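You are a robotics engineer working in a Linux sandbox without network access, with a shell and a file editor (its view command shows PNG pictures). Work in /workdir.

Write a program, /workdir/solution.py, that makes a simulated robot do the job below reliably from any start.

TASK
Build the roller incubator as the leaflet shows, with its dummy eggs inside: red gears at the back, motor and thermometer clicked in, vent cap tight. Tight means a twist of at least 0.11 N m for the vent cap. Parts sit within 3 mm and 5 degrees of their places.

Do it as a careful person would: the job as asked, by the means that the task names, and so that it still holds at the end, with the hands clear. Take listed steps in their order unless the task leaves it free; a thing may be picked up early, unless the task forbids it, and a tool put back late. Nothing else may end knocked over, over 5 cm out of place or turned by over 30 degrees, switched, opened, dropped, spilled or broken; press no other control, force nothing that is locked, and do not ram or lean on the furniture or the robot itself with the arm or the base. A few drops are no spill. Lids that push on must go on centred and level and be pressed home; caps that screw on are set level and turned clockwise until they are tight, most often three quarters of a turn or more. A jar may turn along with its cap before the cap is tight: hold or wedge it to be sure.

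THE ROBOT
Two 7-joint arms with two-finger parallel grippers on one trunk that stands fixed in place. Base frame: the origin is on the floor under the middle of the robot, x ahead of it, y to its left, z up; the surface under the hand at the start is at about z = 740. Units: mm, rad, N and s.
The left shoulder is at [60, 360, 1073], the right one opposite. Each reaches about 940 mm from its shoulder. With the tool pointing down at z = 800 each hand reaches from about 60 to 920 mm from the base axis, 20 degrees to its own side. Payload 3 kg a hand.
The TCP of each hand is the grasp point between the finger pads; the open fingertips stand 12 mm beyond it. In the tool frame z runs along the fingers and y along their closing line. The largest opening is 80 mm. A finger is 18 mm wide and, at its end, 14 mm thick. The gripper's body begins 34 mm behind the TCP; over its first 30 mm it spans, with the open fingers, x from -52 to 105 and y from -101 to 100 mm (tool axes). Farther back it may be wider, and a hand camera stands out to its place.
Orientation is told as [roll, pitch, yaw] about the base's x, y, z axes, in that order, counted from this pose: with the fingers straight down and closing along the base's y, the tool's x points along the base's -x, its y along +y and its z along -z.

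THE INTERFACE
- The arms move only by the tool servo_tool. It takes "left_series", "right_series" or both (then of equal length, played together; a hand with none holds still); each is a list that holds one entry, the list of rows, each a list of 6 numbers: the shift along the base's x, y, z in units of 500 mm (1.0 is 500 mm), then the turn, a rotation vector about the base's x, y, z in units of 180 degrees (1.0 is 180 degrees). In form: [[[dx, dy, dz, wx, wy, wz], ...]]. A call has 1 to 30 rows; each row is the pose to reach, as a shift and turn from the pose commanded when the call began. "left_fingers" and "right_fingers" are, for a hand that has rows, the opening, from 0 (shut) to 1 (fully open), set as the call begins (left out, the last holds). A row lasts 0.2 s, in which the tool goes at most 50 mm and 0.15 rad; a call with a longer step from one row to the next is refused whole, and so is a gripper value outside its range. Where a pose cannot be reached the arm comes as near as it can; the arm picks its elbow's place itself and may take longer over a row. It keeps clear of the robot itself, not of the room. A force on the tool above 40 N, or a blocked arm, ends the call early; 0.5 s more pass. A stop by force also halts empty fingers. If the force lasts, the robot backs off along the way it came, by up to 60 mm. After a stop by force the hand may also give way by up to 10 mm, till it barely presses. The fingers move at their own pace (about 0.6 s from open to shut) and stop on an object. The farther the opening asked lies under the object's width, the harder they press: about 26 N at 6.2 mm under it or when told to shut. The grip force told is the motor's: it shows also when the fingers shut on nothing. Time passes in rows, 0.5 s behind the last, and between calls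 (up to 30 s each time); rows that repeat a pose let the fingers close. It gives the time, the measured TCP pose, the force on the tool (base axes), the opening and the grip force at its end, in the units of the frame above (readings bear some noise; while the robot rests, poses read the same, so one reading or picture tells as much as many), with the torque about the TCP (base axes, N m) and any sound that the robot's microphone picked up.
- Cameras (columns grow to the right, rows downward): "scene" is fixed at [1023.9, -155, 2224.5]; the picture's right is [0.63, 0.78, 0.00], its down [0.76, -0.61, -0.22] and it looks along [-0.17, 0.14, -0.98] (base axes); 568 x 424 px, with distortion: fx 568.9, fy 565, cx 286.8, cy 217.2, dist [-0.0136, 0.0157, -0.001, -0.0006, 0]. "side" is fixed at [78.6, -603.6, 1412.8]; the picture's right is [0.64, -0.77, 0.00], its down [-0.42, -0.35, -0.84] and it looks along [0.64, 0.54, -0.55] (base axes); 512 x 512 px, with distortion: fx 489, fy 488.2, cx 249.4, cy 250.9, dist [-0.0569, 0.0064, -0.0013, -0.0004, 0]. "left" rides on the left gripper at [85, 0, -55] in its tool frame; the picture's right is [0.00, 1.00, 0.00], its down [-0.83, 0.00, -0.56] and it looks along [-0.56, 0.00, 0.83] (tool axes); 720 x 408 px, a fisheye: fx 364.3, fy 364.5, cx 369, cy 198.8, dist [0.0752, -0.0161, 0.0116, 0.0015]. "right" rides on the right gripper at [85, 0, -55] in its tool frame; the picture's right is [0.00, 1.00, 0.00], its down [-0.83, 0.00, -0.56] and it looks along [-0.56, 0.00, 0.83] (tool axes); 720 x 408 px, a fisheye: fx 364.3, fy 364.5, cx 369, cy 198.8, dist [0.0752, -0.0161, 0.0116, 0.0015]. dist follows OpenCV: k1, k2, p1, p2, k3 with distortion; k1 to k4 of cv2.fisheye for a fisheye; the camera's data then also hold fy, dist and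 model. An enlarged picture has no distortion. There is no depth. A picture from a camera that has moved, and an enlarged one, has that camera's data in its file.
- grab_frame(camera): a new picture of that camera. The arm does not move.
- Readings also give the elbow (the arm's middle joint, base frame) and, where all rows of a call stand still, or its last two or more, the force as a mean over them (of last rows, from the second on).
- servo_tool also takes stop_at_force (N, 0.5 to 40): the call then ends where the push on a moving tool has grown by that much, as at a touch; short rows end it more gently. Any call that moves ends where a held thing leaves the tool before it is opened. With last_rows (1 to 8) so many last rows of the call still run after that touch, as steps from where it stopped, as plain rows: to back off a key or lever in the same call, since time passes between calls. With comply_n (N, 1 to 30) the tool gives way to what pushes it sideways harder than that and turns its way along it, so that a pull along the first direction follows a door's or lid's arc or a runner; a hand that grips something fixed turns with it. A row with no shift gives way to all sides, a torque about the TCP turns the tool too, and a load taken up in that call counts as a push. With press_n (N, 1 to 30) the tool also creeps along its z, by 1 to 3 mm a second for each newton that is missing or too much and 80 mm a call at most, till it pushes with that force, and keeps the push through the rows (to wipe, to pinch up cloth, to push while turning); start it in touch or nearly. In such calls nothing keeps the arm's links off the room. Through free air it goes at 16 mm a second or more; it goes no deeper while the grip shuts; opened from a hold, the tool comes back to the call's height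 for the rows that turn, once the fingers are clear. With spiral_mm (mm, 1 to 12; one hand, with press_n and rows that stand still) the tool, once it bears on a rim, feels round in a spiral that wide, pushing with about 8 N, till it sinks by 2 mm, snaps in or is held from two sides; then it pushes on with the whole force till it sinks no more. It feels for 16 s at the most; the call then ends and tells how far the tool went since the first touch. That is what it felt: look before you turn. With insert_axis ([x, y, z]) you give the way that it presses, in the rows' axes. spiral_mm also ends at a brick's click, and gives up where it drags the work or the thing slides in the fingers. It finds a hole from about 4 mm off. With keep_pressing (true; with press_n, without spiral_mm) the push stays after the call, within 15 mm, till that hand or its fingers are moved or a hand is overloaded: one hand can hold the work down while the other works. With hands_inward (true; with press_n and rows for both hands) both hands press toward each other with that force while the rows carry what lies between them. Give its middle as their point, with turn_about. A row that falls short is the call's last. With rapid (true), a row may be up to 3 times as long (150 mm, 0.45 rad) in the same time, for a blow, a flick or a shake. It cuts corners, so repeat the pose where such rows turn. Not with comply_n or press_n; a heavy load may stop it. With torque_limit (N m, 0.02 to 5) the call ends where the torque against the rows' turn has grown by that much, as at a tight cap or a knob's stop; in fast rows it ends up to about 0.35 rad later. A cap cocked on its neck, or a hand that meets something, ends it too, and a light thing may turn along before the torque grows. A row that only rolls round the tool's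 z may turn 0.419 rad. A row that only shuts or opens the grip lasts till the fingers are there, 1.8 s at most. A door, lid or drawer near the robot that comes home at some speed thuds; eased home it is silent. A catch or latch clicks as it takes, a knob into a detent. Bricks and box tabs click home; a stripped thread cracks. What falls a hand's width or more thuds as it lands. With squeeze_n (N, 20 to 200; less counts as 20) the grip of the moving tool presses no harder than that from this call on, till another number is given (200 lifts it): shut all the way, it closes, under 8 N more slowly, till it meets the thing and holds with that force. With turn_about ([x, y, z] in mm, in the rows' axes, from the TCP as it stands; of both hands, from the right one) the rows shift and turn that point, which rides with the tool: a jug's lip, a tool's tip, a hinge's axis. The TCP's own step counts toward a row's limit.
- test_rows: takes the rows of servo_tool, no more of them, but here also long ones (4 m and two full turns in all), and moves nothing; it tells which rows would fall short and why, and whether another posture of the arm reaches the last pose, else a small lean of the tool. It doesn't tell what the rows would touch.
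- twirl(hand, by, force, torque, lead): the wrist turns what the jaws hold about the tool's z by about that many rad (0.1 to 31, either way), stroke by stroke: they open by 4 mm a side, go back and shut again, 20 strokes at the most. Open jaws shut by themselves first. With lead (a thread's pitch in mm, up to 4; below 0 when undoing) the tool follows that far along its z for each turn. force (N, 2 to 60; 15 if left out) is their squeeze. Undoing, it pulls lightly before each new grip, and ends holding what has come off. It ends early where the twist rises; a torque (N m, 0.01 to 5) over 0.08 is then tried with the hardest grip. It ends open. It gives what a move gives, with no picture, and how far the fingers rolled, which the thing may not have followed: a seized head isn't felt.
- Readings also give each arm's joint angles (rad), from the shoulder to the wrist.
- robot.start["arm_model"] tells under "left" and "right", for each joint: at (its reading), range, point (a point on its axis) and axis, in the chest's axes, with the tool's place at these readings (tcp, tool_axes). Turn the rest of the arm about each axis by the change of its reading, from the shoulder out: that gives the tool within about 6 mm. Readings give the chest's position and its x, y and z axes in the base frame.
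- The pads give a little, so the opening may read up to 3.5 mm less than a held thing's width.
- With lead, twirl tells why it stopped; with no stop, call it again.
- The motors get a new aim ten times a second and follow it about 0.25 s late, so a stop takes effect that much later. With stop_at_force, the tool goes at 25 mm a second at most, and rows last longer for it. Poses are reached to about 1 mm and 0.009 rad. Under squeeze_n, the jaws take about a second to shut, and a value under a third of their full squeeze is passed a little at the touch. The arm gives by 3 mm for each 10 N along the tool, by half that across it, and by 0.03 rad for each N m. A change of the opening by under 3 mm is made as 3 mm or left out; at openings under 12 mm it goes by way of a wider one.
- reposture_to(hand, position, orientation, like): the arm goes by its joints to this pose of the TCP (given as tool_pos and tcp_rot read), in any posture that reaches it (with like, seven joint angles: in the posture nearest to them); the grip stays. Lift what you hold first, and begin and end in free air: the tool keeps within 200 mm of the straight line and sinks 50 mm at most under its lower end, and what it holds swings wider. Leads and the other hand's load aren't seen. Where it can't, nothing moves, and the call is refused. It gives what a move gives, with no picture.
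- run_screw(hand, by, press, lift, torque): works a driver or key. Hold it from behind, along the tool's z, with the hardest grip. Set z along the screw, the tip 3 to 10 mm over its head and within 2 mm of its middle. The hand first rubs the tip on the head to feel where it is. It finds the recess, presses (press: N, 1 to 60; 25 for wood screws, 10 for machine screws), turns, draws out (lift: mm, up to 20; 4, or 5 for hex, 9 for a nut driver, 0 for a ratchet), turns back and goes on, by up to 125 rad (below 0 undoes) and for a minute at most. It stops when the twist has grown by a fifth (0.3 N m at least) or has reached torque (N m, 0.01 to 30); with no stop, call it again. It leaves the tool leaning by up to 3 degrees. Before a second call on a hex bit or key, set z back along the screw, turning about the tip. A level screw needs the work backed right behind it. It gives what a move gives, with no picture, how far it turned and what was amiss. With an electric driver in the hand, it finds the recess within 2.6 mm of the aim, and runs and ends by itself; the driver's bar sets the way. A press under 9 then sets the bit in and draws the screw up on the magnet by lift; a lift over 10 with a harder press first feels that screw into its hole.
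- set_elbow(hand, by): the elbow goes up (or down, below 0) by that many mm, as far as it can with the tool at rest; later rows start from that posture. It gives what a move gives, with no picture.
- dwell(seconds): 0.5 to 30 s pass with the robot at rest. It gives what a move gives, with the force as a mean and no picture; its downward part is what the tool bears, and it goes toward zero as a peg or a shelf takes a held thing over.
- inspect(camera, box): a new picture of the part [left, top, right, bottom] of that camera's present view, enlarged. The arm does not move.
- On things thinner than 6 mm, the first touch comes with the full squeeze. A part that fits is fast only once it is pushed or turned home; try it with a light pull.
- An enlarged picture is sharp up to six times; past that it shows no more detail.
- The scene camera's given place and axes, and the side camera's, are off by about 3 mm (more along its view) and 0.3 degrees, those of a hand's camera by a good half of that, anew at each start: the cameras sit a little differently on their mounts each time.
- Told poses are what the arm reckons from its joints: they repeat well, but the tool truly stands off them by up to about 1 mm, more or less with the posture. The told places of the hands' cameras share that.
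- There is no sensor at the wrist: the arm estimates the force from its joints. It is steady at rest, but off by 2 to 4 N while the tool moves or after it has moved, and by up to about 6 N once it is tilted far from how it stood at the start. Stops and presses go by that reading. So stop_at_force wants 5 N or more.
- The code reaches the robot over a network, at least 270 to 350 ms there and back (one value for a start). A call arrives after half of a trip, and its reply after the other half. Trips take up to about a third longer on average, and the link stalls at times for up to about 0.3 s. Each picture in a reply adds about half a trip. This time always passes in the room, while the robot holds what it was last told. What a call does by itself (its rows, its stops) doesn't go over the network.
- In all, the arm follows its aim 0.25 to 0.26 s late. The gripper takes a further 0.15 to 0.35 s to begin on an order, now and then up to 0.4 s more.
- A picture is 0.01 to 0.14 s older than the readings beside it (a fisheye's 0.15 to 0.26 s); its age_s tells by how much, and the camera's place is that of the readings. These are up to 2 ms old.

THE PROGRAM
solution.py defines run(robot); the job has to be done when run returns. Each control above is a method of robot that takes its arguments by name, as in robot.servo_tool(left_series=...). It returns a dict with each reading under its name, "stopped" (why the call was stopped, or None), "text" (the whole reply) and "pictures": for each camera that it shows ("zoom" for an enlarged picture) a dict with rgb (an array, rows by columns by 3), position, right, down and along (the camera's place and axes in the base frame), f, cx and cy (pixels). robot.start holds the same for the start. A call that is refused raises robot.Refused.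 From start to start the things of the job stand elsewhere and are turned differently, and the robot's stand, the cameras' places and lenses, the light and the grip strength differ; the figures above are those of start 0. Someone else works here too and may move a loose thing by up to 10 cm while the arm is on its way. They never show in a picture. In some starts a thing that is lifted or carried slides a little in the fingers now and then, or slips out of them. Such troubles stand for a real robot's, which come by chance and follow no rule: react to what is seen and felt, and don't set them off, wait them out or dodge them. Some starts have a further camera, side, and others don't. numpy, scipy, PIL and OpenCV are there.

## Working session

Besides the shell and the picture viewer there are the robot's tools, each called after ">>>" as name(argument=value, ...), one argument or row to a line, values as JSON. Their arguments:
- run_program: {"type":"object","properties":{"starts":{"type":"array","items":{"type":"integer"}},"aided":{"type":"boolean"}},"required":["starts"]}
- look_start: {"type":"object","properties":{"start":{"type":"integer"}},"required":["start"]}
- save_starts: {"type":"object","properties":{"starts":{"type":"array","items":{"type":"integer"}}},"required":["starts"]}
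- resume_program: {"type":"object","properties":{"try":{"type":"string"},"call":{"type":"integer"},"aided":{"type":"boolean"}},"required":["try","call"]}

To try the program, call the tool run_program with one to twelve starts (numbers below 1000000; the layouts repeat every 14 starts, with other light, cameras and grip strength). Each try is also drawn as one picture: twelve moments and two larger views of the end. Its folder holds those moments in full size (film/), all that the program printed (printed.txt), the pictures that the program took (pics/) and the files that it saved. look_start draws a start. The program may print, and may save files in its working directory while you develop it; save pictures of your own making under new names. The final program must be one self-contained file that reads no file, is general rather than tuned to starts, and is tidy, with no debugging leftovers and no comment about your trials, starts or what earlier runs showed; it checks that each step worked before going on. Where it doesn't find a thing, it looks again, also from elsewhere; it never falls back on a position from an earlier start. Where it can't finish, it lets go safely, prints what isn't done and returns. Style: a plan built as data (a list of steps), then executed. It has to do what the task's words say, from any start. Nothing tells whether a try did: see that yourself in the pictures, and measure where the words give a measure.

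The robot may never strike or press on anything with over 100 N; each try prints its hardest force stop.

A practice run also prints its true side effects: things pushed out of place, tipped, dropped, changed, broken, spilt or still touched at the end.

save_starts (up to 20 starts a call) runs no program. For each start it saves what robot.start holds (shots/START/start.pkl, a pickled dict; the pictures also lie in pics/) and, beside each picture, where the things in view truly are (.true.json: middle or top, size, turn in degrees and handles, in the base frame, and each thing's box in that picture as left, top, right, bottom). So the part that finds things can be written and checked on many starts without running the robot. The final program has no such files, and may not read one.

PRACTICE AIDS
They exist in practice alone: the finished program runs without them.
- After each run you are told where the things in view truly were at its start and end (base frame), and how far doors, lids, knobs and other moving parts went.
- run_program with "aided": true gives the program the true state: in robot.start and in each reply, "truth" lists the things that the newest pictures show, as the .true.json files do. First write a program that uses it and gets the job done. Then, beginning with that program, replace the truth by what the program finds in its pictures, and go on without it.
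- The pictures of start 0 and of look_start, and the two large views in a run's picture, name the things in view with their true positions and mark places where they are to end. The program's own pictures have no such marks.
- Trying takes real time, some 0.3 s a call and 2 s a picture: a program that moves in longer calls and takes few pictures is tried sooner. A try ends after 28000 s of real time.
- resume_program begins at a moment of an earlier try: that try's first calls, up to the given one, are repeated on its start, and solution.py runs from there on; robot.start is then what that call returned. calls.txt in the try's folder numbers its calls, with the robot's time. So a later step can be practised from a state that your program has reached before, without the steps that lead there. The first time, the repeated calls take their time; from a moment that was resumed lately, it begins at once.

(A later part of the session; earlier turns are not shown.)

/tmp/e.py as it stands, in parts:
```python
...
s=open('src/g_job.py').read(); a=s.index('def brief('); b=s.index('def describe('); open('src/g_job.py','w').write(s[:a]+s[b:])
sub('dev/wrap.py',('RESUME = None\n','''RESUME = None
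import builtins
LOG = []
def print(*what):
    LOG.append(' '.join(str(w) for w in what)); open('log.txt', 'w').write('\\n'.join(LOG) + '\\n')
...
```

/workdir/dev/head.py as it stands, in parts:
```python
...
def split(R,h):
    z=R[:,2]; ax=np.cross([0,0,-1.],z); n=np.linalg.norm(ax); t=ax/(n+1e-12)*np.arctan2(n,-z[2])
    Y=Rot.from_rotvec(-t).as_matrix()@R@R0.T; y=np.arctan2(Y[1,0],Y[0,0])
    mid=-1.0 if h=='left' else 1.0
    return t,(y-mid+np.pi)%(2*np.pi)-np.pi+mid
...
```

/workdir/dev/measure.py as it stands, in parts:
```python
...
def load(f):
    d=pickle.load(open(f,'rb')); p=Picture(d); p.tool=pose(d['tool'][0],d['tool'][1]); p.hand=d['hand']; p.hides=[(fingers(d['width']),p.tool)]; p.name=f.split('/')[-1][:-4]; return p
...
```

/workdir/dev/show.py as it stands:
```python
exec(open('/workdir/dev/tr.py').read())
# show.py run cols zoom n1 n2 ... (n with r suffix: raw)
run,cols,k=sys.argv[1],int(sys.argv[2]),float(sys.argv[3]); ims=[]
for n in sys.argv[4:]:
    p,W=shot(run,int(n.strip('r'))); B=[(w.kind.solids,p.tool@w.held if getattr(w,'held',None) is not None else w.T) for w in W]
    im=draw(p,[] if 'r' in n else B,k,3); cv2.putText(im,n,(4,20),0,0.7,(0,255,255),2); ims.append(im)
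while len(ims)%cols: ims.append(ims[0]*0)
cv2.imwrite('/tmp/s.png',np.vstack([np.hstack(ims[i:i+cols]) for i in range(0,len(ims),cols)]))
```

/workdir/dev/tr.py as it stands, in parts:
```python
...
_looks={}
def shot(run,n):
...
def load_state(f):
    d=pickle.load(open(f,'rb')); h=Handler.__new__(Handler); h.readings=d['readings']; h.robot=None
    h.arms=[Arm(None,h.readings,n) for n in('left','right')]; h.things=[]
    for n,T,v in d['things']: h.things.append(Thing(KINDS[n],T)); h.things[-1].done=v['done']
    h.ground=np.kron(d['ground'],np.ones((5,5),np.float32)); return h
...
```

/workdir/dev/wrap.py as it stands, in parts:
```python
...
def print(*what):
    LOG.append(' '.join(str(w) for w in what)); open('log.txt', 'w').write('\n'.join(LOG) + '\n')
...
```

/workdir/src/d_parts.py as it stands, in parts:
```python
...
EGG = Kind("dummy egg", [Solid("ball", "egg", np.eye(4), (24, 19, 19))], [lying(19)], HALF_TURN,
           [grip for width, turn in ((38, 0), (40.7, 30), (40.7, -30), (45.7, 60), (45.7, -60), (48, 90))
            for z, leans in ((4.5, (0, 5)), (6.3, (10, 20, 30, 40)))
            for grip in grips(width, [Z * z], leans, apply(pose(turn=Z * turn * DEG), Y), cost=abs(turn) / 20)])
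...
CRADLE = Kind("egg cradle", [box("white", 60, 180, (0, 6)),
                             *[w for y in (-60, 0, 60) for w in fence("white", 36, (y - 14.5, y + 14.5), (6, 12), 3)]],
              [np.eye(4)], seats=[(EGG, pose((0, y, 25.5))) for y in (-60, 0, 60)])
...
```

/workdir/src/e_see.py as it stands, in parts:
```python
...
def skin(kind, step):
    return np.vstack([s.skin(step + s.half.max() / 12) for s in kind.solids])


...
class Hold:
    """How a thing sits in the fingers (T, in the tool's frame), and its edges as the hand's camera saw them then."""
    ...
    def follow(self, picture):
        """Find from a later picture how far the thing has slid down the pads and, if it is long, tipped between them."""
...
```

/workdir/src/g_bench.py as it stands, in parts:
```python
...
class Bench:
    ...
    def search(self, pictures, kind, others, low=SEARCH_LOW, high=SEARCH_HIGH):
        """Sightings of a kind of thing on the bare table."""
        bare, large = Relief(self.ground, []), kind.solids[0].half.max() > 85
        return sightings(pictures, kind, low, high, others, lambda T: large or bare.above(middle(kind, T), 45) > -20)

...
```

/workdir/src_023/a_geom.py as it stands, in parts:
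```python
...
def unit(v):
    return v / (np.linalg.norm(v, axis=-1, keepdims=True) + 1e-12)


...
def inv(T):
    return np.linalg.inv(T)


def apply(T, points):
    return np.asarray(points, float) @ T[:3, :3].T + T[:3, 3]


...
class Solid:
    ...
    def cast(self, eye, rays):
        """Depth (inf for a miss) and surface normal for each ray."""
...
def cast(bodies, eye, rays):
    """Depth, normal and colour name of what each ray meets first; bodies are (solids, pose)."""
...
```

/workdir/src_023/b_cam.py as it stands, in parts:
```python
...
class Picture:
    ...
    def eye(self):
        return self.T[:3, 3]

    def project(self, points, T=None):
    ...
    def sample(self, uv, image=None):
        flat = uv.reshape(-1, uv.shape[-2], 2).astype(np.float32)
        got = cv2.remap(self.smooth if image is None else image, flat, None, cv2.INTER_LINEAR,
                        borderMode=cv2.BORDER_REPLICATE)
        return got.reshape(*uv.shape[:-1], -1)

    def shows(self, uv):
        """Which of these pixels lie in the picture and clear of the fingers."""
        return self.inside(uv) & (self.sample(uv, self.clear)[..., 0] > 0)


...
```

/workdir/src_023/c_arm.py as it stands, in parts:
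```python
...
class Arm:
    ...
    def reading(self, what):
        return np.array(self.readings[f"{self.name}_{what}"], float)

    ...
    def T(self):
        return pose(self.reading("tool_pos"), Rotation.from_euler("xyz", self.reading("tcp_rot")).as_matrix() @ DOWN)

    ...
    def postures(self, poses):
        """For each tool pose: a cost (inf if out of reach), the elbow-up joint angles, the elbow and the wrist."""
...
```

```bash
cd /workdir; export OMP_NUM_THREADS=1 OPENBLAS_NUM_THREADS=1; cat > /tmp/t.py <<'E'
exec(open('/workdir/dev/tr.py').read())
np.set_printoptions(precision=2,suppress=True)
L=pickle.load(open('/workdir/runs/024_start117/looks.pkl','rb'))
for n,l in L.items():
    if 474<n<590:
        r=l['state']['readings']; a=Arm(None,r,l['hand']); c,q,el,wr=a.postures(a.T[None]); e=a.reading('elbow')
        print(n,l['hand'][0],a.T[:3,3].round(),a.T[:3,2],'elbow',e.round(),el[0].round(),'wr',wr[0].round(),'q',a.reading('joint angles'),q[0])
h=load_state('/workdir/runs/024_start117/state13.pkl')
for t in h.things: print(t.kind.name,t.T[:3,3].round())
E
python3 /tmp/t.py
```

```text
477 l [784. 272. 841.] [ 0.37 -0.73 -0.57] elbow [ 343.  331. 1234.] [ 337.  465. 1211.] wr [648. 368. 993.] q [ 0.17  0.81 -0.22  1.62  1.55  0.94  0.92] [-0.54  0.93  0.67  1.67  0.89  0.5   1.1 ]
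482 l [784. 273. 770.] [ 0.36 -0.73 -0.58] elbow [ 365.  335. 1188.] [ 362.  415. 1184.] wr [662. 366. 935.] q [ 0.13  0.96 -0.18  1.53  1.6   0.93  0.84] [-0.27  0.98  0.34  1.55  1.22  0.65  0.89]
487 l [760. 443. 782.] [ 0.   -0.53 -0.85] elbow [ 366.  400. 1179.] [ 364.  408. 1181.] wr [691. 507. 986.] q [-0.07  0.99 -0.24  1.33  0.84  1.15 -2.27] [-0.11  0.98 -0.18  1.33  0.79  1.13 -2.25]
494 l [761. 443. 830.] [ 0.   -0.53 -0.85] elbow [ 355.  399. 1207.] [ 338.  466. 1208.] wr [ 682.  519. 1027.] q [-0.07  0.9  -0.24  1.36  0.8   1.19 -2.23] [-0.44  0.9   0.27  1.4   0.38  1.05 -2.04]
496 l [761. 417. 830.] [-0.   0.8 -0.6] elbow [ 327.  182. 1133.] [ 350.  273. 1194.] wr [687. 280. 993.] q [ 0.8   1.23 -0.96  1.47 -0.02  0.94 -1.34] [ 0.39  0.95 -0.38  1.43 -0.71  1.08 -0.99]
501 l [760. 418. 760.] [ 0.    0.79 -0.61] elbow [ 339.  190. 1092.] [ 377.  354. 1153.] wr [697. 291. 935.] q [ 0.75  1.35 -0.91  1.39  0.02  0.9  -1.28] [-0.03  1.07  0.21  1.32 -1.2   1.27 -0.79]
512 l [759. 400. 842.] [-0.03  0.08 -1.  ] elbow [ 338.  274. 1221.] [ 337.  352. 1245.] wr [ 678.  379. 1051.] q [ 0.47  0.89 -0.65  1.53  0.51  0.94 -1.48] [ 0.07  0.76 -0.14  1.55  0.01  0.87 -1.2 ]
515 l [758. 396. 842.] [-0.02 -0.08 -1.  ] elbow [ 341.  244. 1192.] [ 337.  365. 1246.] wr [ 676.  396. 1051.] q [ 0.61  1.03 -0.92  1.49  0.95  1.13  0.73] [ 0.01  0.76 -0.09  1.55  0.18  0.87  1.1 ]
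517 l [774. 426. 865.] [-0.22 -0.45 -0.86] elbow [ 379.  368. 1145.] [ 360.  452. 1162.] wr [ 738.  508. 1071.] q [ 0.14  1.15 -0.7   0.95  0.99  1.66  0.61] [-0.38  1.05  0.33  1.    0.14  1.44  0.89]
519 l [762. 370. 841.] [ 0.32 -0.76 -0.57] elbow [ 349.  335. 1223.] [ 334.  422. 1239.] wr [ 645.  471. 1005.] q [ 0.24  0.87 -0.55  1.63  1.59  1.27  0.85] [-0.24  0.78  0.07  1.64  1.23  0.97  0.89]
524 l [761. 370. 770.] [ 0.3  -0.76 -0.57] elbow [ 369.  339. 1176.] [ 344.  477. 1185.] wr [646. 473. 934.] q [ 0.2   1.02 -0.51  1.54  1.65  1.27  0.78] [-0.49  0.98  0.39  1.57  0.98  0.79  0.89]
529 l [761. 444. 782.] [-0.01 -0.53 -0.85] elbow [ 375.  358. 1159.] [ 347.  475. 1177.] wr [684. 520. 979.] q [ 0.15  1.09 -0.59  1.29  1.13  1.31 -2.34] [-0.46  1.    0.32  1.35  0.32  1.   -2.04]
536 l [760. 443. 830.] [ 0.   -0.53 -0.85] elbow [ 364.  357. 1191.] [ 337.  466. 1209.] wr [ 682.  519. 1027.] q [ 0.16  0.98 -0.59  1.34  1.07  1.33 -2.31] [-0.44  0.89  0.27  1.4   0.39  1.05 -2.04]
539 l [761. 421. 842.] [-0.08  0.04 -1.  ] elbow [ 348.  236. 1164.] [ 344.  354. 1234.] wr [ 690.  401. 1054.] q [ 0.63  1.15 -1.04  1.41  0.95  1.22 -0.96] [ 0.08  0.8  -0.2   1.47  0.12  0.95 -0.58]
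541 l [760. 419. 842.] [-0.07 -0.05 -1.  ] elbow [ 351.  236. 1155.] [ 342.  383. 1236.] wr [ 688.  418. 1055.] q [ 0.64  1.19 -1.1   1.4   1.09  1.3   0.02] [-0.07  0.79 -0.02  1.47  0.08  0.95  0.47]
543 l [776. 449. 864.] [-0.21 -0.45 -0.87] elbow [ 382.  372. 1125.] [ 360.  458. 1155.] wr [ 738.  528. 1071.] q [ 0.17  1.25 -0.92  0.89  1.19  1.75  0.6 ] [-0.39  1.07  0.3   0.95  0.15  1.46  0.89]
546 l [762. 417. 830.] [-0.01  0.68 -0.73] elbow [ 321.  166. 1107.] [ 352.  323. 1214.] wr [ 690.  310. 1014.] q [ 0.87  1.35 -1.13  1.48  0.46  0.95 -1.63] [ 0.16  0.87 -0.11  1.45 -0.78  1.06 -0.99]
555 l [761. 420. 842.] [-0.07  0.06 -1.  ] elbow [ 346.  239. 1172.] [ 342.  362. 1237.] wr [ 687.  400. 1053.] q [ 0.62  1.11 -0.99  1.43  0.88  1.16 -1.19] [ 0.03  0.79 -0.13  1.49  0.03  0.93 -0.79]
557 l [760. 418. 843.] [-0.05 -0.07 -1.  ] elbow [ 349.  235. 1159.] [ 340.  373. 1239.] wr [ 684.  415. 1054.] q [ 0.64  1.18 -1.09  1.43  1.11  1.28  0.27] [-0.02  0.78 -0.09  1.5   0.16  0.93  0.68]
559 l [776. 448. 864.] [-0.21 -0.46 -0.86] elbow [ 382.  372. 1126.] [ 360.  458. 1155.] wr [ 737.  528. 1071.] q [ 0.17  1.24 -0.9   0.89  1.18  1.75  0.6 ] [-0.4   1.07  0.31  0.96  0.15  1.46  0.89]
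563 l [761. 422. 842.] [-0.04  0.08 -1.  ] elbow [ 344.  246. 1188.] [ 340.  361. 1241.] wr [ 682.  398. 1051.] q [ 0.6   1.04 -0.9   1.47  0.78  1.06 -1.59] [ 0.04  0.78 -0.13  1.52  0.01  0.89 -1.2 ]
566 l [762. 418. 842.] [-0.03 -0.08 -1.  ] elbow [ 349.  235. 1161.] [ 340.  377. 1241.] wr [ 682.  418. 1052.] q [ 0.64  1.17 -1.09  1.44  1.13  1.26  0.68] [-0.04  0.78 -0.08  1.51  0.17  0.9   1.1 ]
568 l [775. 448. 865.] [-0.21 -0.46 -0.86] elbow [ 382.  373. 1128.] [ 360.  457. 1156.] wr [ 738.  528. 1072.] q [ 0.16  1.23 -0.87  0.89  1.15  1.74  0.61] [-0.39  1.07  0.29  0.96  0.16  1.46  0.89]
571 l [762. 417. 830.] [-0.02  0.68 -0.73] elbow [ 323.  170. 1114.] [ 352.  319. 1212.] wr [ 691.  308. 1013.] q [ 0.85  1.32 -1.1   1.48  0.41  0.95 -1.59] [ 0.18  0.88 -0.13  1.45 -0.76  1.07 -0.99]
580 l [760. 420. 843.] [-0.08  0.04 -1.  ] elbow [ 348.  245. 1175.] [ 343.  354. 1235.] wr [ 690.  401. 1055.] q [ 0.6   1.1  -0.97  1.42  0.87  1.18 -0.93] [ 0.08  0.8  -0.2   1.47  0.12  0.96 -0.58]
582 l [760. 417. 842.] [-0.07 -0.05 -1.  ] elbow [ 350.  243. 1168.] [ 341.  382. 1237.] wr [ 687.  416. 1055.] q [ 0.61  1.13 -1.03  1.41  1.01  1.25  0.04] [-0.07  0.79 -0.03  1.48  0.08  0.95  0.47]
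584 l [776. 448. 864.] [-0.21 -0.45 -0.86] elbow [ 382.  374. 1127.] [ 361.  457. 1154.] wr [ 738.  528. 1071.] q [ 0.15  1.23 -0.87  0.89  1.14  1.74  0.61] [-0.39  1.07  0.29  0.95  0.16  1.47  0.89]
587 l [762. 420. 829.] [ 0.    0.05 -1.  ] elbow [ 344.  247. 1188.] [ 340.  373. 1240.] wr [ 674.  404. 1036.] q [ 0.59  1.03 -0.87  1.5   0.83  1.   -2.05] [-0.03  0.78 -0.06  1.55 -0.01  0.81 -1.62]
base [762.  45. 740.]
incubator cover [763.  46. 780.]
roller rack [ 835. -232.  740.]
egg roller [762.  49. 818.]
egg roller [763. 137. 818.]
egg roller [763.   5. 818.]
egg roller [763.  93. 818.]
egg cradle [ 702. -230.  740.]
dummy egg [787.  71. 840.]
dummy egg [732. 115. 840.]
dummy egg [731.  27. 840.]
water pan [753.  72. 780.]
wick pot [718. -47. 780.]
vent cap [676. 228. 740.]
keeper bar [830.  71. 831.]
keeper bar [695.  72. 831.]
turning motor [807. -47. 780.]
thermometer stand [683. 322. 740.]
stem thermometer [785. 270. 753.]
```

```bash
cd /workdir; export OMP_NUM_THREADS=1 OPENBLAS_NUM_THREADS=1; python3 - <<'E'
import pickle
for r in ('024_start120','024_start112','024_start122','024_start119'):
    print(r,list(pickle.load(open(f'runs/{r}/looks.pkl','rb')))[-22:])
E
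python3 dev/show.py 024_start120 2 1 440r 442r 444r 444
```

```text
024_start120 [383, 385, 390, 395, 402, 405, 410, 414, 421, 423, 428, 440, 442, 444, 447, 449, 452, 454, 457, 459, 462, 464]
024_start112 [221, 224, 226, 228, 231, 234, 237, 239, 242, 244, 247, 250, 252, 255, 257, 260, 262, 264, 267, 269, 271, 274]
024_start122 [21, 23, 26, 31, 42, 44, 46, 48, 53, 57, 64, 67, 72, 82, 85, 87, 90, 92, 94, 97, 99, 101]
024_start119 [124, 126, 129, 134, 138, 145, 147, 152, 156, 163, 165, 167, 169, 172, 174, 176, 179, 182, 184, 187, 189, 191]
```

View /tmp/s.png

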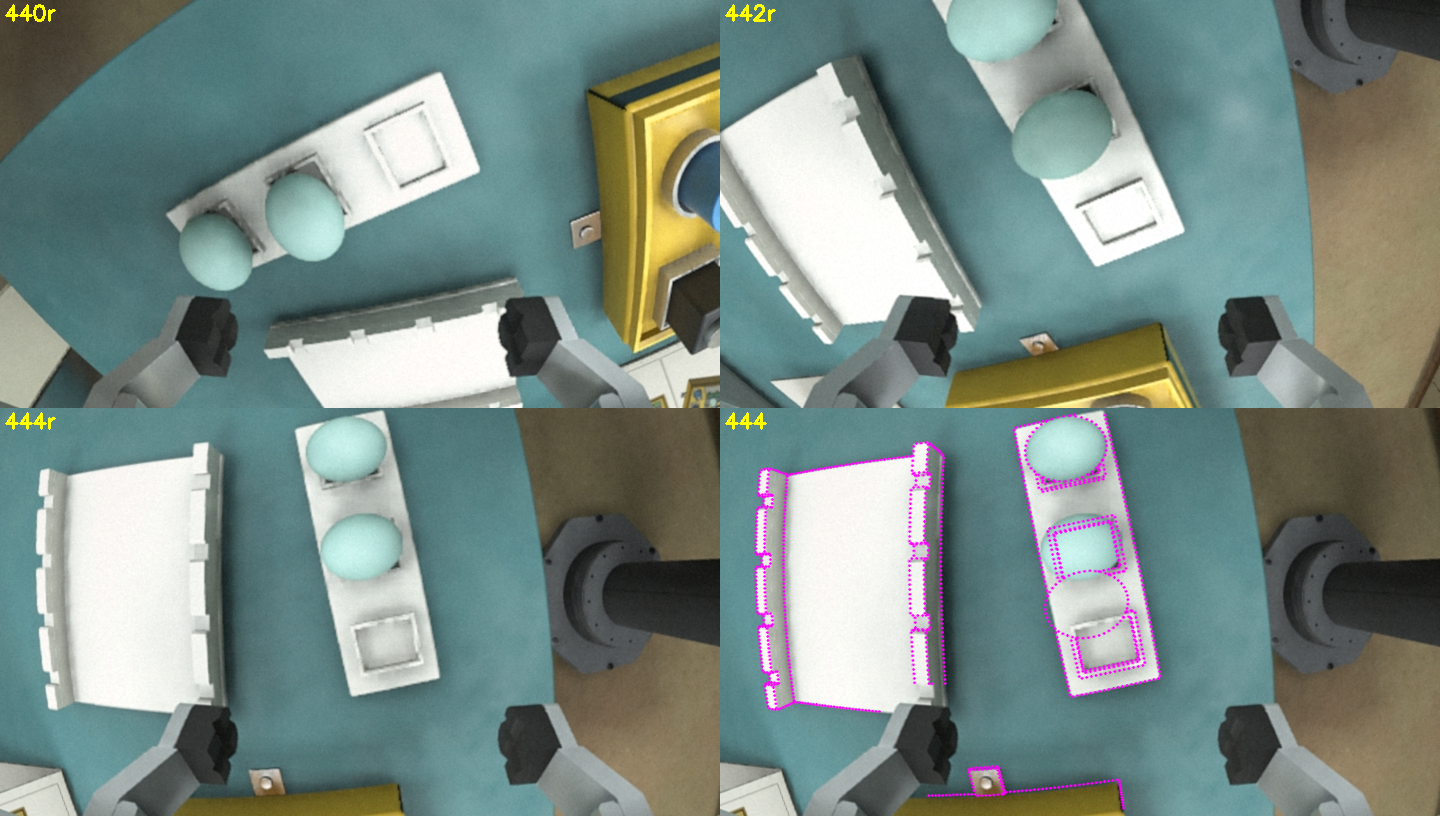

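```bash
cd /workdir; export OMP_NUM_THREADS=1 OPENBLAS_NUM_THREADS=1; cat > /tmp/t.py <<'E'
exec(open('/workdir/dev/tr.py').read())
np.set_printoptions(precision=2,suppress=True)
for f in sorted(glob.glob('/workdir/runs/02[34]*/looks.pkl')):
    run=f.split('/')[-2]; L=pickle.load(open(f,'rb')); E=[];Wt=[]; k=0
    for n,l in L.items():
        if not l['state']['things'] or any(v['held'] is not None for _,_,v in l['state']['things']): continue
        eggs=[T for a,T,v in l['state']['things'] if a=='dummy egg' and not v['done']]
        at=np.array(l['state']['readings'][l['hand']+'_tool_pos'])
        if not eggs or min(np.linalg.norm(T[:3,3]-at) for T in eggs)>130: continue
        p,W=shot(run,n); B=[w.body for w in W]
        for w in W:
            if w.kind in (EGG,CRADLE) and not w.done:
                P=apply(w.T,skin(w.kind,3)*[.85,.85,.9]); uv=p.project(P); d,nn,c=cast(B,p.eye,unit(P-p.eye))
                m=p.shows(uv)&(c==('egg' if w.kind is EGG else 'white'))&(np.linalg.norm(P-p.eye,axis=1)-d<8)&(nn[:,2]>0.3)
                if m.any(): (E if w.kind is EGG else Wt).append(p.sample(uv[m],p.tint))
        k+=1
        if k>3: break
    if E: print(run,'egg',np.percentile(np.vstack(E),[10,50,90],axis=0).T.ravel(),'white',np.percentile(np.vstack(Wt),[10,50,90],axis=0).T.ravel())
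E
python3 /tmp/t.py
```

```text
023_start100 egg [ 0.07  0.1   0.21 -0.05 -0.04 -0.    0.24  0.5   0.6 ] white [ 0.23  0.28  0.29 -0.09 -0.05 -0.03 -0.97  0.16  0.52]
023_start101 egg [ 0.09  0.11  0.12 -0.06 -0.05 -0.05  0.32  0.4   0.5 ] white [ 0.28  0.3   0.31 -0.07 -0.05 -0.04 -0.72  0.38  0.67]
023_start102 egg [ 0.09  0.12  0.16 -0.06 -0.05 -0.03  0.23  0.42  0.62] white [ 0.23  0.29  0.31 -0.07 -0.04 -0.04 -0.66  0.29  0.49]
023_start104 egg [ 0.08  0.12  0.24 -0.05 -0.03  0.04  0.3   0.59  0.7 ] white [ 0.18  0.29  0.29 -0.09 -0.04 -0.01 -0.79  0.33  0.74]
023_start105 egg [ 0.07  0.11  0.15 -0.05 -0.04 -0.02  0.31  0.56  0.71] white [ 0.23  0.28  0.3  -0.08 -0.04 -0.03 -0.8   0.32  0.69]
023_start106 egg [ 0.09  0.11  0.13 -0.05 -0.04 -0.03  0.34  0.54  0.67] white [ 0.18  0.3   0.31 -0.07 -0.05 -0.03 -0.49  0.21  0.56]
023_start107 egg [ 0.04  0.08  0.12 -0.05 -0.04 -0.03  0.2   0.44  0.65] white [ 0.22  0.25  0.3  -0.1  -0.06 -0.04 -0.76  0.09  0.56]
023_start108 egg [ 0.08  0.11  0.13 -0.07 -0.05 -0.04 -0.01  0.24  0.42] white [ 0.28  0.3   0.31 -0.07 -0.05 -0.04 -0.54  0.04  0.39]
023_start109 egg [ 0.05  0.1   0.14 -0.05 -0.04 -0.03  0.21  0.49  0.65] white [ 0.16  0.28  0.31 -0.09 -0.05 -0.03 -1.23  0.06  0.58]
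023_start110 egg [ 0.07  0.11  0.18 -0.06 -0.05 -0.03  0.2   0.46  0.62] white [ 0.18  0.29  0.31 -0.08 -0.05 -0.04 -0.96  0.29  0.48]
023_start111 egg [ 0.05  0.07  0.09 -0.05 -0.04 -0.04  0.41  0.57  0.66] white [ 0.28  0.29  0.29 -0.05 -0.04 -0.03  0.48  0.56  0.81]
024_start112 egg [ 0.09  0.14  0.25 -0.05 -0.03 -0.02  0.32  0.54  0.61] white [ 0.25  0.3   0.31 -0.06 -0.04 -0.03 -0.67  0.44  0.59]
024_start113 egg [ 0.08  0.11  0.15 -0.05 -0.04 -0.03  0.28  0.48  0.81] white [ 0.28  0.3   0.33 -0.11 -0.07 -0.05 -0.49  0.34  0.6 ]
024_start114 egg [ 0.02  0.05  0.07 -0.05 -0.03 -0.02  0.11  0.37  0.57] white [ 0.2   0.24  0.25 -0.12 -0.04 -0.02 -0.67  0.18  0.58]
024_start115 egg [ 0.03  0.08  0.09 -0.07 -0.06 -0.05 -0.06  0.28  0.35] white [ 0.17  0.26  0.29 -0.09 -0.07 -0.04 -1.21 -0.74  0.29]
024_start116 egg [ 0.09  0.12  0.17 -0.06 -0.04 -0.03  0.29  0.55  0.72] white [ 0.22  0.29  0.3  -0.07 -0.05 -0.04 -0.86  0.27  0.45]
024_start117 egg [ 0.07  0.12  0.16 -0.06 -0.04 -0.03  0.12  0.48  0.68] white [ 0.23  0.3   0.31 -0.07 -0.04 -0.03 -0.66  0.23  0.61]
024_start118 egg [ 0.07  0.11  0.17 -0.06 -0.05 -0.04  0.19  0.59  0.76] white [ 0.22  0.29  0.31 -0.08 -0.05 -0.04 -0.84  0.27  0.73]
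024_start119 egg [ 0.09  0.13  0.25 -0.05 -0.03 -0.01  0.38  0.61  0.69] white [ 0.23  0.29  0.3  -0.08 -0.04 -0.02 -0.55  0.4   0.92]
024_start120 egg [ 0.09  0.12  0.13 -0.05 -0.04 -0.04  0.34  0.58  0.68] white [ 0.21  0.29  0.31 -0.06 -0.04 -0.03 -0.38  0.28  0.53]
024_start121 egg [ 0.06  0.1   0.13 -0.05 -0.04 -0.03  0.33  0.5   0.7 ] white [ 0.24  0.26  0.3  -0.08 -0.05 -0.04 -0.57  0.17  0.49]
024_start123 egg [ 0.06  0.1   0.15 -0.05 -0.04 -0.02  0.2   0.46  0.68] white [ 0.23  0.27  0.29 -0.09 -0.04 -0.03 -0.94  0.27  0.6 ]
```

```bash
cd /workdir; export OMP_NUM_THREADS=1 OPENBLAS_NUM_THREADS=1; python3 - <<'E'
import pickle
print([n for n in pickle.load(open(f'runs/024_start112/looks.pkl','rb')) if 160<n<215])
E
python3 dev/show.py 024_start112 2 1 173 177 206r 208r 210r 210
```

```text
[166, 168, 173, 177, 195, 198, 200, 202, 205, 208, 210, 214]Traceback (most recent call last):
  File "/workdir/dev/show.py", line 5, in <module>
    p,W=shot(run,int(n.strip('r'))); B=[(w.kind.solids,p.tool@w.held if getattr(w,'held',None) is not None else w.T) for w in W]
        ~~~~^^^^^^^^^^^^^^^^^^^^^^^
  File "<string>", line 81, in shot
KeyError: 206
```

```bash
cd /workdir; export OMP_NUM_THREADS=1 OPENBLAS_NUM_THREADS=1; python3 dev/show.py 024_start112 2 1 173 177 205r 208r 210r 210
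```

```text
(no output)
```

View /tmp/s.png

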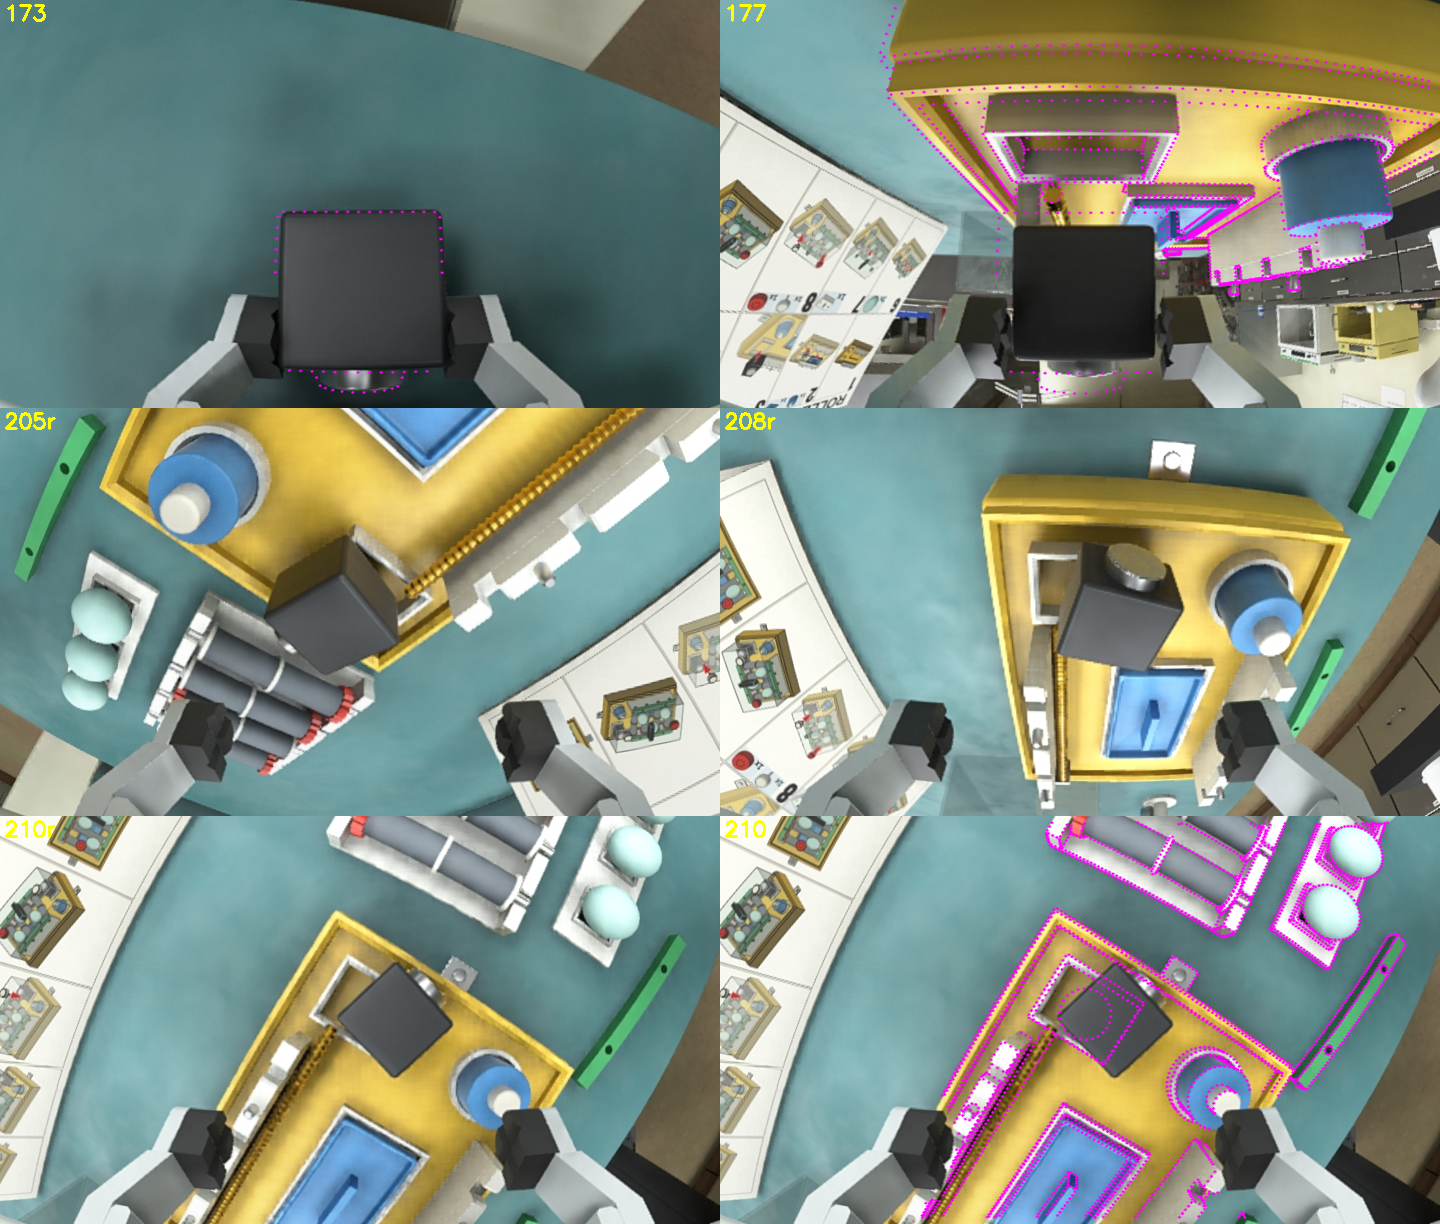

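```bash
cd /workdir; cat > dev/slides.py <<'E'
import glob,re,sys,numpy as np
def vec(s): return np.array([float(v) for v in s.split()])
tot=0; sc={}
for f in sorted(sum((glob.glob(f'/workdir/runs/{r}*/log.txt') for r in sys.argv[1:]),[])):
    L=open(f).read().split('\n'); kind=''
    for i,l in enumerate(L):
        m=re.match(r' *\d+ (move|early) (\w+ \w+) (\S+)',l)
        if m: kind=m.group(2).split()[-1]; how=m.group(3)
        m=re.match(r' *(\d+) +in hand (\d+) ([\d.]+) \[(.*)\] (\S+)',l)
        if m:
            tot+=1; t=re.search(r'TRUE-est \[(.*)\] yaw (\S+) tilt (\S+)',L[i+1]); e=vec(t.group(1)) if t else np.zeros(3); s=vec(m.group(4))
            sc.setdefault(kind,[]).append(float(m.group(3)))
            if np.linalg.norm(s)>2.5 or np.linalg.norm(e)>3 or abs(float(m.group(5)))>2.5: print(f.split('/')[-2],m.group(1),kind,how,'n',m.group(2),'sc',m.group(3),'slide',s,m.group(5),'err',e,t and t.group(3))
print(tot,{k:np.percentile(v,[0,5,50]).round(2).tolist() for k,v in sc.items()})
E
python3 dev/slides.py 020 021 022 023 024
```

```text
023_start100 130 roller r10>10 n 76 sc 0.26 slide [-0.1  0.  -0.3] 0.0 err [ 0.4  0.2 -5.4] 96
023_start100 349 thermometer l-53>40 n 73 sc 0.71 slide [1.9 0.  2.3] 0.0 err [ 1.  -0.7 -0.2] 0
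023_start101 318 roller r0>0 n 79 sc 0.36 slide [0. 0. 0.] 0.0 err [ 7.8 -1.4 -0.1] 90
023_start101 361 roller r0>0 n 48 sc 0.21 slide [0. 0. 0.] 6.8 err [8.5 2.9 2.7] 90
023_start103 241 bar r-40>-40 n 148 sc 0.31 slide [0. 0. 0.] 14.4 err [ -0.4   0.3 -10.2] 0
023_start103 280 egg r20>20 n 47 sc 0.51 slide [0.9 0.  2.5] 0.0 err [0.8 0.3 0.2] 90
023_start106 236 roller l0>0 n 173 sc 0.47 slide [0. 0. 0.] -3.6 err [ 0.9 -0.7 -0.4] 93
023_start106 455 egg r20>20 n 40 sc 0.49 slide [1.  0.  2.8] 0.0 err [-1.5  0.8  3. ] 90
023_start107 242 egg r20>20 n 51 sc 0.52 slide [1.  0.  2.8] 0.0 err [ 1.6 -0.6 -1. ] 86
023_start107 259 egg r10>10 n 55 sc 0.46 slide [0.7 0.  3.9] 0.0 err [ 1.1 -0.2 -1.3] 89
023_start108 46 pot r0>0 n 130 sc 0.53 slide [-0.   0.   3.3] 0.0 err [-1.1  0.2 -0.5] 0
023_start108 175 roller r-20>-20 n 125 sc 0.39 slide [-3.7  0.  10. ] 0.0 err [-0.1  0.5  4.2] 98
023_start108 291 egg r-30>-30 n 46 sc 0.61 slide [-6.7  0.  11.5] 0.0 err [ 1.7 -0.  10. ] 92
023_start110 215 roller r-20>-20 n 149 sc 0.67 slide [0. 0. 0.] -4.2 err [-0.5 -0.1  0.1] 94
023_start110 313 egg r20>20 n 52 sc 0.57 slide [0.9 0.  2.5] 0.0 err [ 1.  0. -1.] 89
024_start112 177 motor r-50>40 n 97 sc 0.38 slide [5.6 0.  6.6] 0.0 err [-0.6 17.1  6.4] 7
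024_start114 108 roller r10>10 n 104 sc 0.34 slide [0. 0. 0.] 3.7 err [-0.5  0.3 -0.5] 95
024_start114 217 bar l-10>-10 n 107 sc 0.59 slide [-0.1  0.   0.3] -5.7 err [-0.   0.5  1. ] 5
024_start115 320 bar l10>10 n 89 sc 0.62 slide [0. 0. 0.] 0.0 err [-0.6 -3.3 -0.6] 0
024_start120 309 bar l-10>-10 n 104 sc 0.41 slide [0. 0. 0.] 2.9 err [ 0.   1.1 -3.8] 1
024_start120 395 bar l-20>-20 n 107 sc 0.5 slide [0. 0. 0.] 2.9 err [ 0.1 -1.1  0.1] 0
024_start123 301 roller r-10>-10 n 163 sc 0.55 slide [0. 0. 0.] 4.7 err [ 1.2 -0.6 -1.1] 86
398 {'bar': [0.31, 0.45, 0.69], 'pot': [0.43, 0.49, 0.55], 'pan': [0.56, 0.6, 0.67], 'motor': [0.38, 0.52, 0.65], 'roller': [0.21, 0.33, 0.44], 'egg': [0.15, 0.27, 0.51], 'cover': [0.52, 0.52, 0.78], 'thermometer': [0.36, 0.44, 0.58], 'cap': [0.46, 0.47, 0.54]}
```

```bash
cd /workdir; export OMP_NUM_THREADS=1 OPENBLAS_NUM_THREADS=1; ls dev; cat > dev/t_hold2.py <<'E'
"re-run Hold.follow on all stored carries; prints the cases that err or that changed"
exec(open('/workdir/dev/tr.py').read())
import re,os
np.set_printoptions(precision=1,suppress=True)
def note(*w): global said; said=w
def centre(kind,T):
    L=skin(kind,3); return apply(T,(L.min(0)+L.max(0))/2)
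cases=[]
for f in sorted(sum((glob.glob(f'/workdir/runs/{r}*/log.txt') for r in sys.argv[1].split(',')),[])):
    run=f.split('/')[-2]; 
    for l in open(f):
        m=re.match(r' *(\d+) +grip ',l)
        if m: g=int(m.group(1))+1
        m=re.match(r' *(\d+) +in hand (\d+) ([\d.]+) \[(.*)\] (\S+)',l)
        if m: cases.append((run,g,int(m.group(1)),np.array(m.group(4).split(),float),float(m.group(5))))
errs=[]; t0=time.time()
for run,g,n,old,oldturn in cases:
    try: p0,W0=shot(run,g); p1,W1=shot(run,n)
    except (KeyError,IndexError,FileNotFoundError): continue
    L=_looks[glob.glob(f'/workdir/runs/{run}*')[0]]
    first=[k for k in L if k>g][0]; k=[i for i,w in enumerate(W1) if w.held is not None][0]; w=W1[k]
    if len(sys.argv)>2 and w.kind.name.split()[-1] not in sys.argv[2]: continue
    held=L[first]['state']['things'][k][2]['held']
    if held is None or p1.truth is None: continue
    h=Hold(p0,w.kind,held,[x.body for i,x in enumerate(W0) if i!=k]); h.follow(p1)
    T=p1.tool@h.T; c=centre(w.kind,T); O=[o for o in p1.truth if w.kind.name.split()[-1]==o['name'].split()[-1]]
    if not O: continue
    o=min(O,key=lambda o:np.linalg.norm(c-o['centre'])); e=o['centre']-c; errs.append(np.linalg.norm(e))
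    if errs[-1]>3 or np.linalg.norm(said[3]-old)>1.2 or abs(said[4]-oldturn)>1.5: print(run,n,w.kind.name.split()[-1],*said[1:],'old',old,oldturn,'err',e,o.get('tilt'))
print(len(errs),np.percentile(errs,[50,90,99]),sum(np.array(errs)>3),round(time.time()-t0))
E
python3 dev/t_hold2.py 020,021,022,023,024
```

```text
build.sh
cal.pkl
camlib.py
dry.py
dry_side.py
hand.py
head.py
kin.py
measure.py
mk.sh
mkstate.py
mount12.pkl
moved.py
sheet.py
show.py
slides.py
state.pkl
sub.py
t_bars.py
t_dir.py
t_drag.py
t_elbow.py
t_survey.py
t_take.py
tr.py
wrap.py
x_pan.py
023_start100 130 roller 76 0.26 [-0.1  0.  -0.3] 0.0 old [-0.1  0.  -0.3] 0.0 err [ 0.4  0.2 -5.4] 96
023_start101 318 roller 79 0.36 [0. 0. 0.] 0.0 old [0. 0. 0.] 0.0 err [ 7.8 -1.4 -0.1] 90
023_start101 361 roller 48 0.21 [0. 0. 0.] 6.8 old [0. 0. 0.] 6.8 err [8.5 2.9 2.7] 90
023_start103 241 bar 148 0.31 [0. 0. 0.] 14.4 old [0. 0. 0.] 14.4 err [ -0.4   0.3 -10.2] 0
023_start106 455 egg 40 0.49 [1.  0.  2.8] 0.0 old [1.  0.  2.8] 0.0 err [-1.5  0.8  3. ] 90
023_start108 175 roller 125 0.39 [-3.7  0.  10. ] 0.0 old [-3.7  0.  10. ] 0.0 err [-0.1  0.5  4.2] 98
023_start108 291 egg 46 0.61 [-6.7  0.  11.5] 0.0 old [-6.7  0.  11.5] 0.0 err [ 1.7 -0.  10. ] 92
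024_start112 177 motor 97 0.38 [5.6 0.  6.6] 0.0 old [5.6 0.  6.6] 0.0 err [-0.6 17.1  6.4] 7
024_start115 320 bar 89 0.62 [0. 0. 0.] 0.0 old [0. 0. 0.] 0.0 err [-0.6 -3.3 -0.6] 0
024_start120 309 bar 104 0.41 [0. 0. 0.] 2.9 old [0. 0. 0.] 2.9 err [ 0.   1.1 -3.8] 1
398 [0.8 1.7 8. ] 10 35
```

```bash
cd /workdir; export OMP_NUM_THREADS=1 OPENBLAS_NUM_THREADS=1; cat > dev/show_hold.py <<'E'
exec(open('/workdir/dev/tr.py').read())
def note(*w): pass
ims=[]
for a in sys.argv[1:]:
    run,n=a.split(':'); n=int(n); p1,W1=shot(run,n); L=_looks[glob.glob(f'/workdir/runs/{run}*')[0]]
    ns=[k for k in L if k<n]; g=[k for k in ns if not any(v['held'] is not None for _,_,v in L[k]['state']['things'])][-1]
    p0,W0=shot(run,g); k=[i for i,w in enumerate(W1) if w.held is not None][0]; w=W1[k]; held=L[[k for k in L if k>g][0]]['state']['things'][k][2]['held']
    h=Hold(p0,w.kind,held,[x.body for i,x in enumerate(W0) if i!=k]); h.follow(p1); row=[]
    for p,T in((p0,np.eye(4)),(p1,h.T@inv(h.first))):
        im=p.rgb[:,:,::-1].copy()
        for u,v in p.project(apply(p.tool@T,h.points))+h.shifts: cv2.circle(im,(int(u*16),int(v*16)),16,(255,0,255),-1,cv2.LINE_AA,4)
        cv2.putText(im,a,(164,20),0,0.6,(0,255,255),2); row.append(im[:,160:560])
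    ims.append(np.hstack(row))
while len(ims)%2: ims.append(ims[0]*0)
cv2.imwrite('/tmp/s.png',np.vstack([np.hstack(ims[i:i+2]) for i in range(0,len(ims),2)]))
E
python3 dev/show_hold.py 023_start100:130 023_start101:318 023_start101:361 023_start103:241 023_start108:175 023_start108:291
```

```text
(no output)
```

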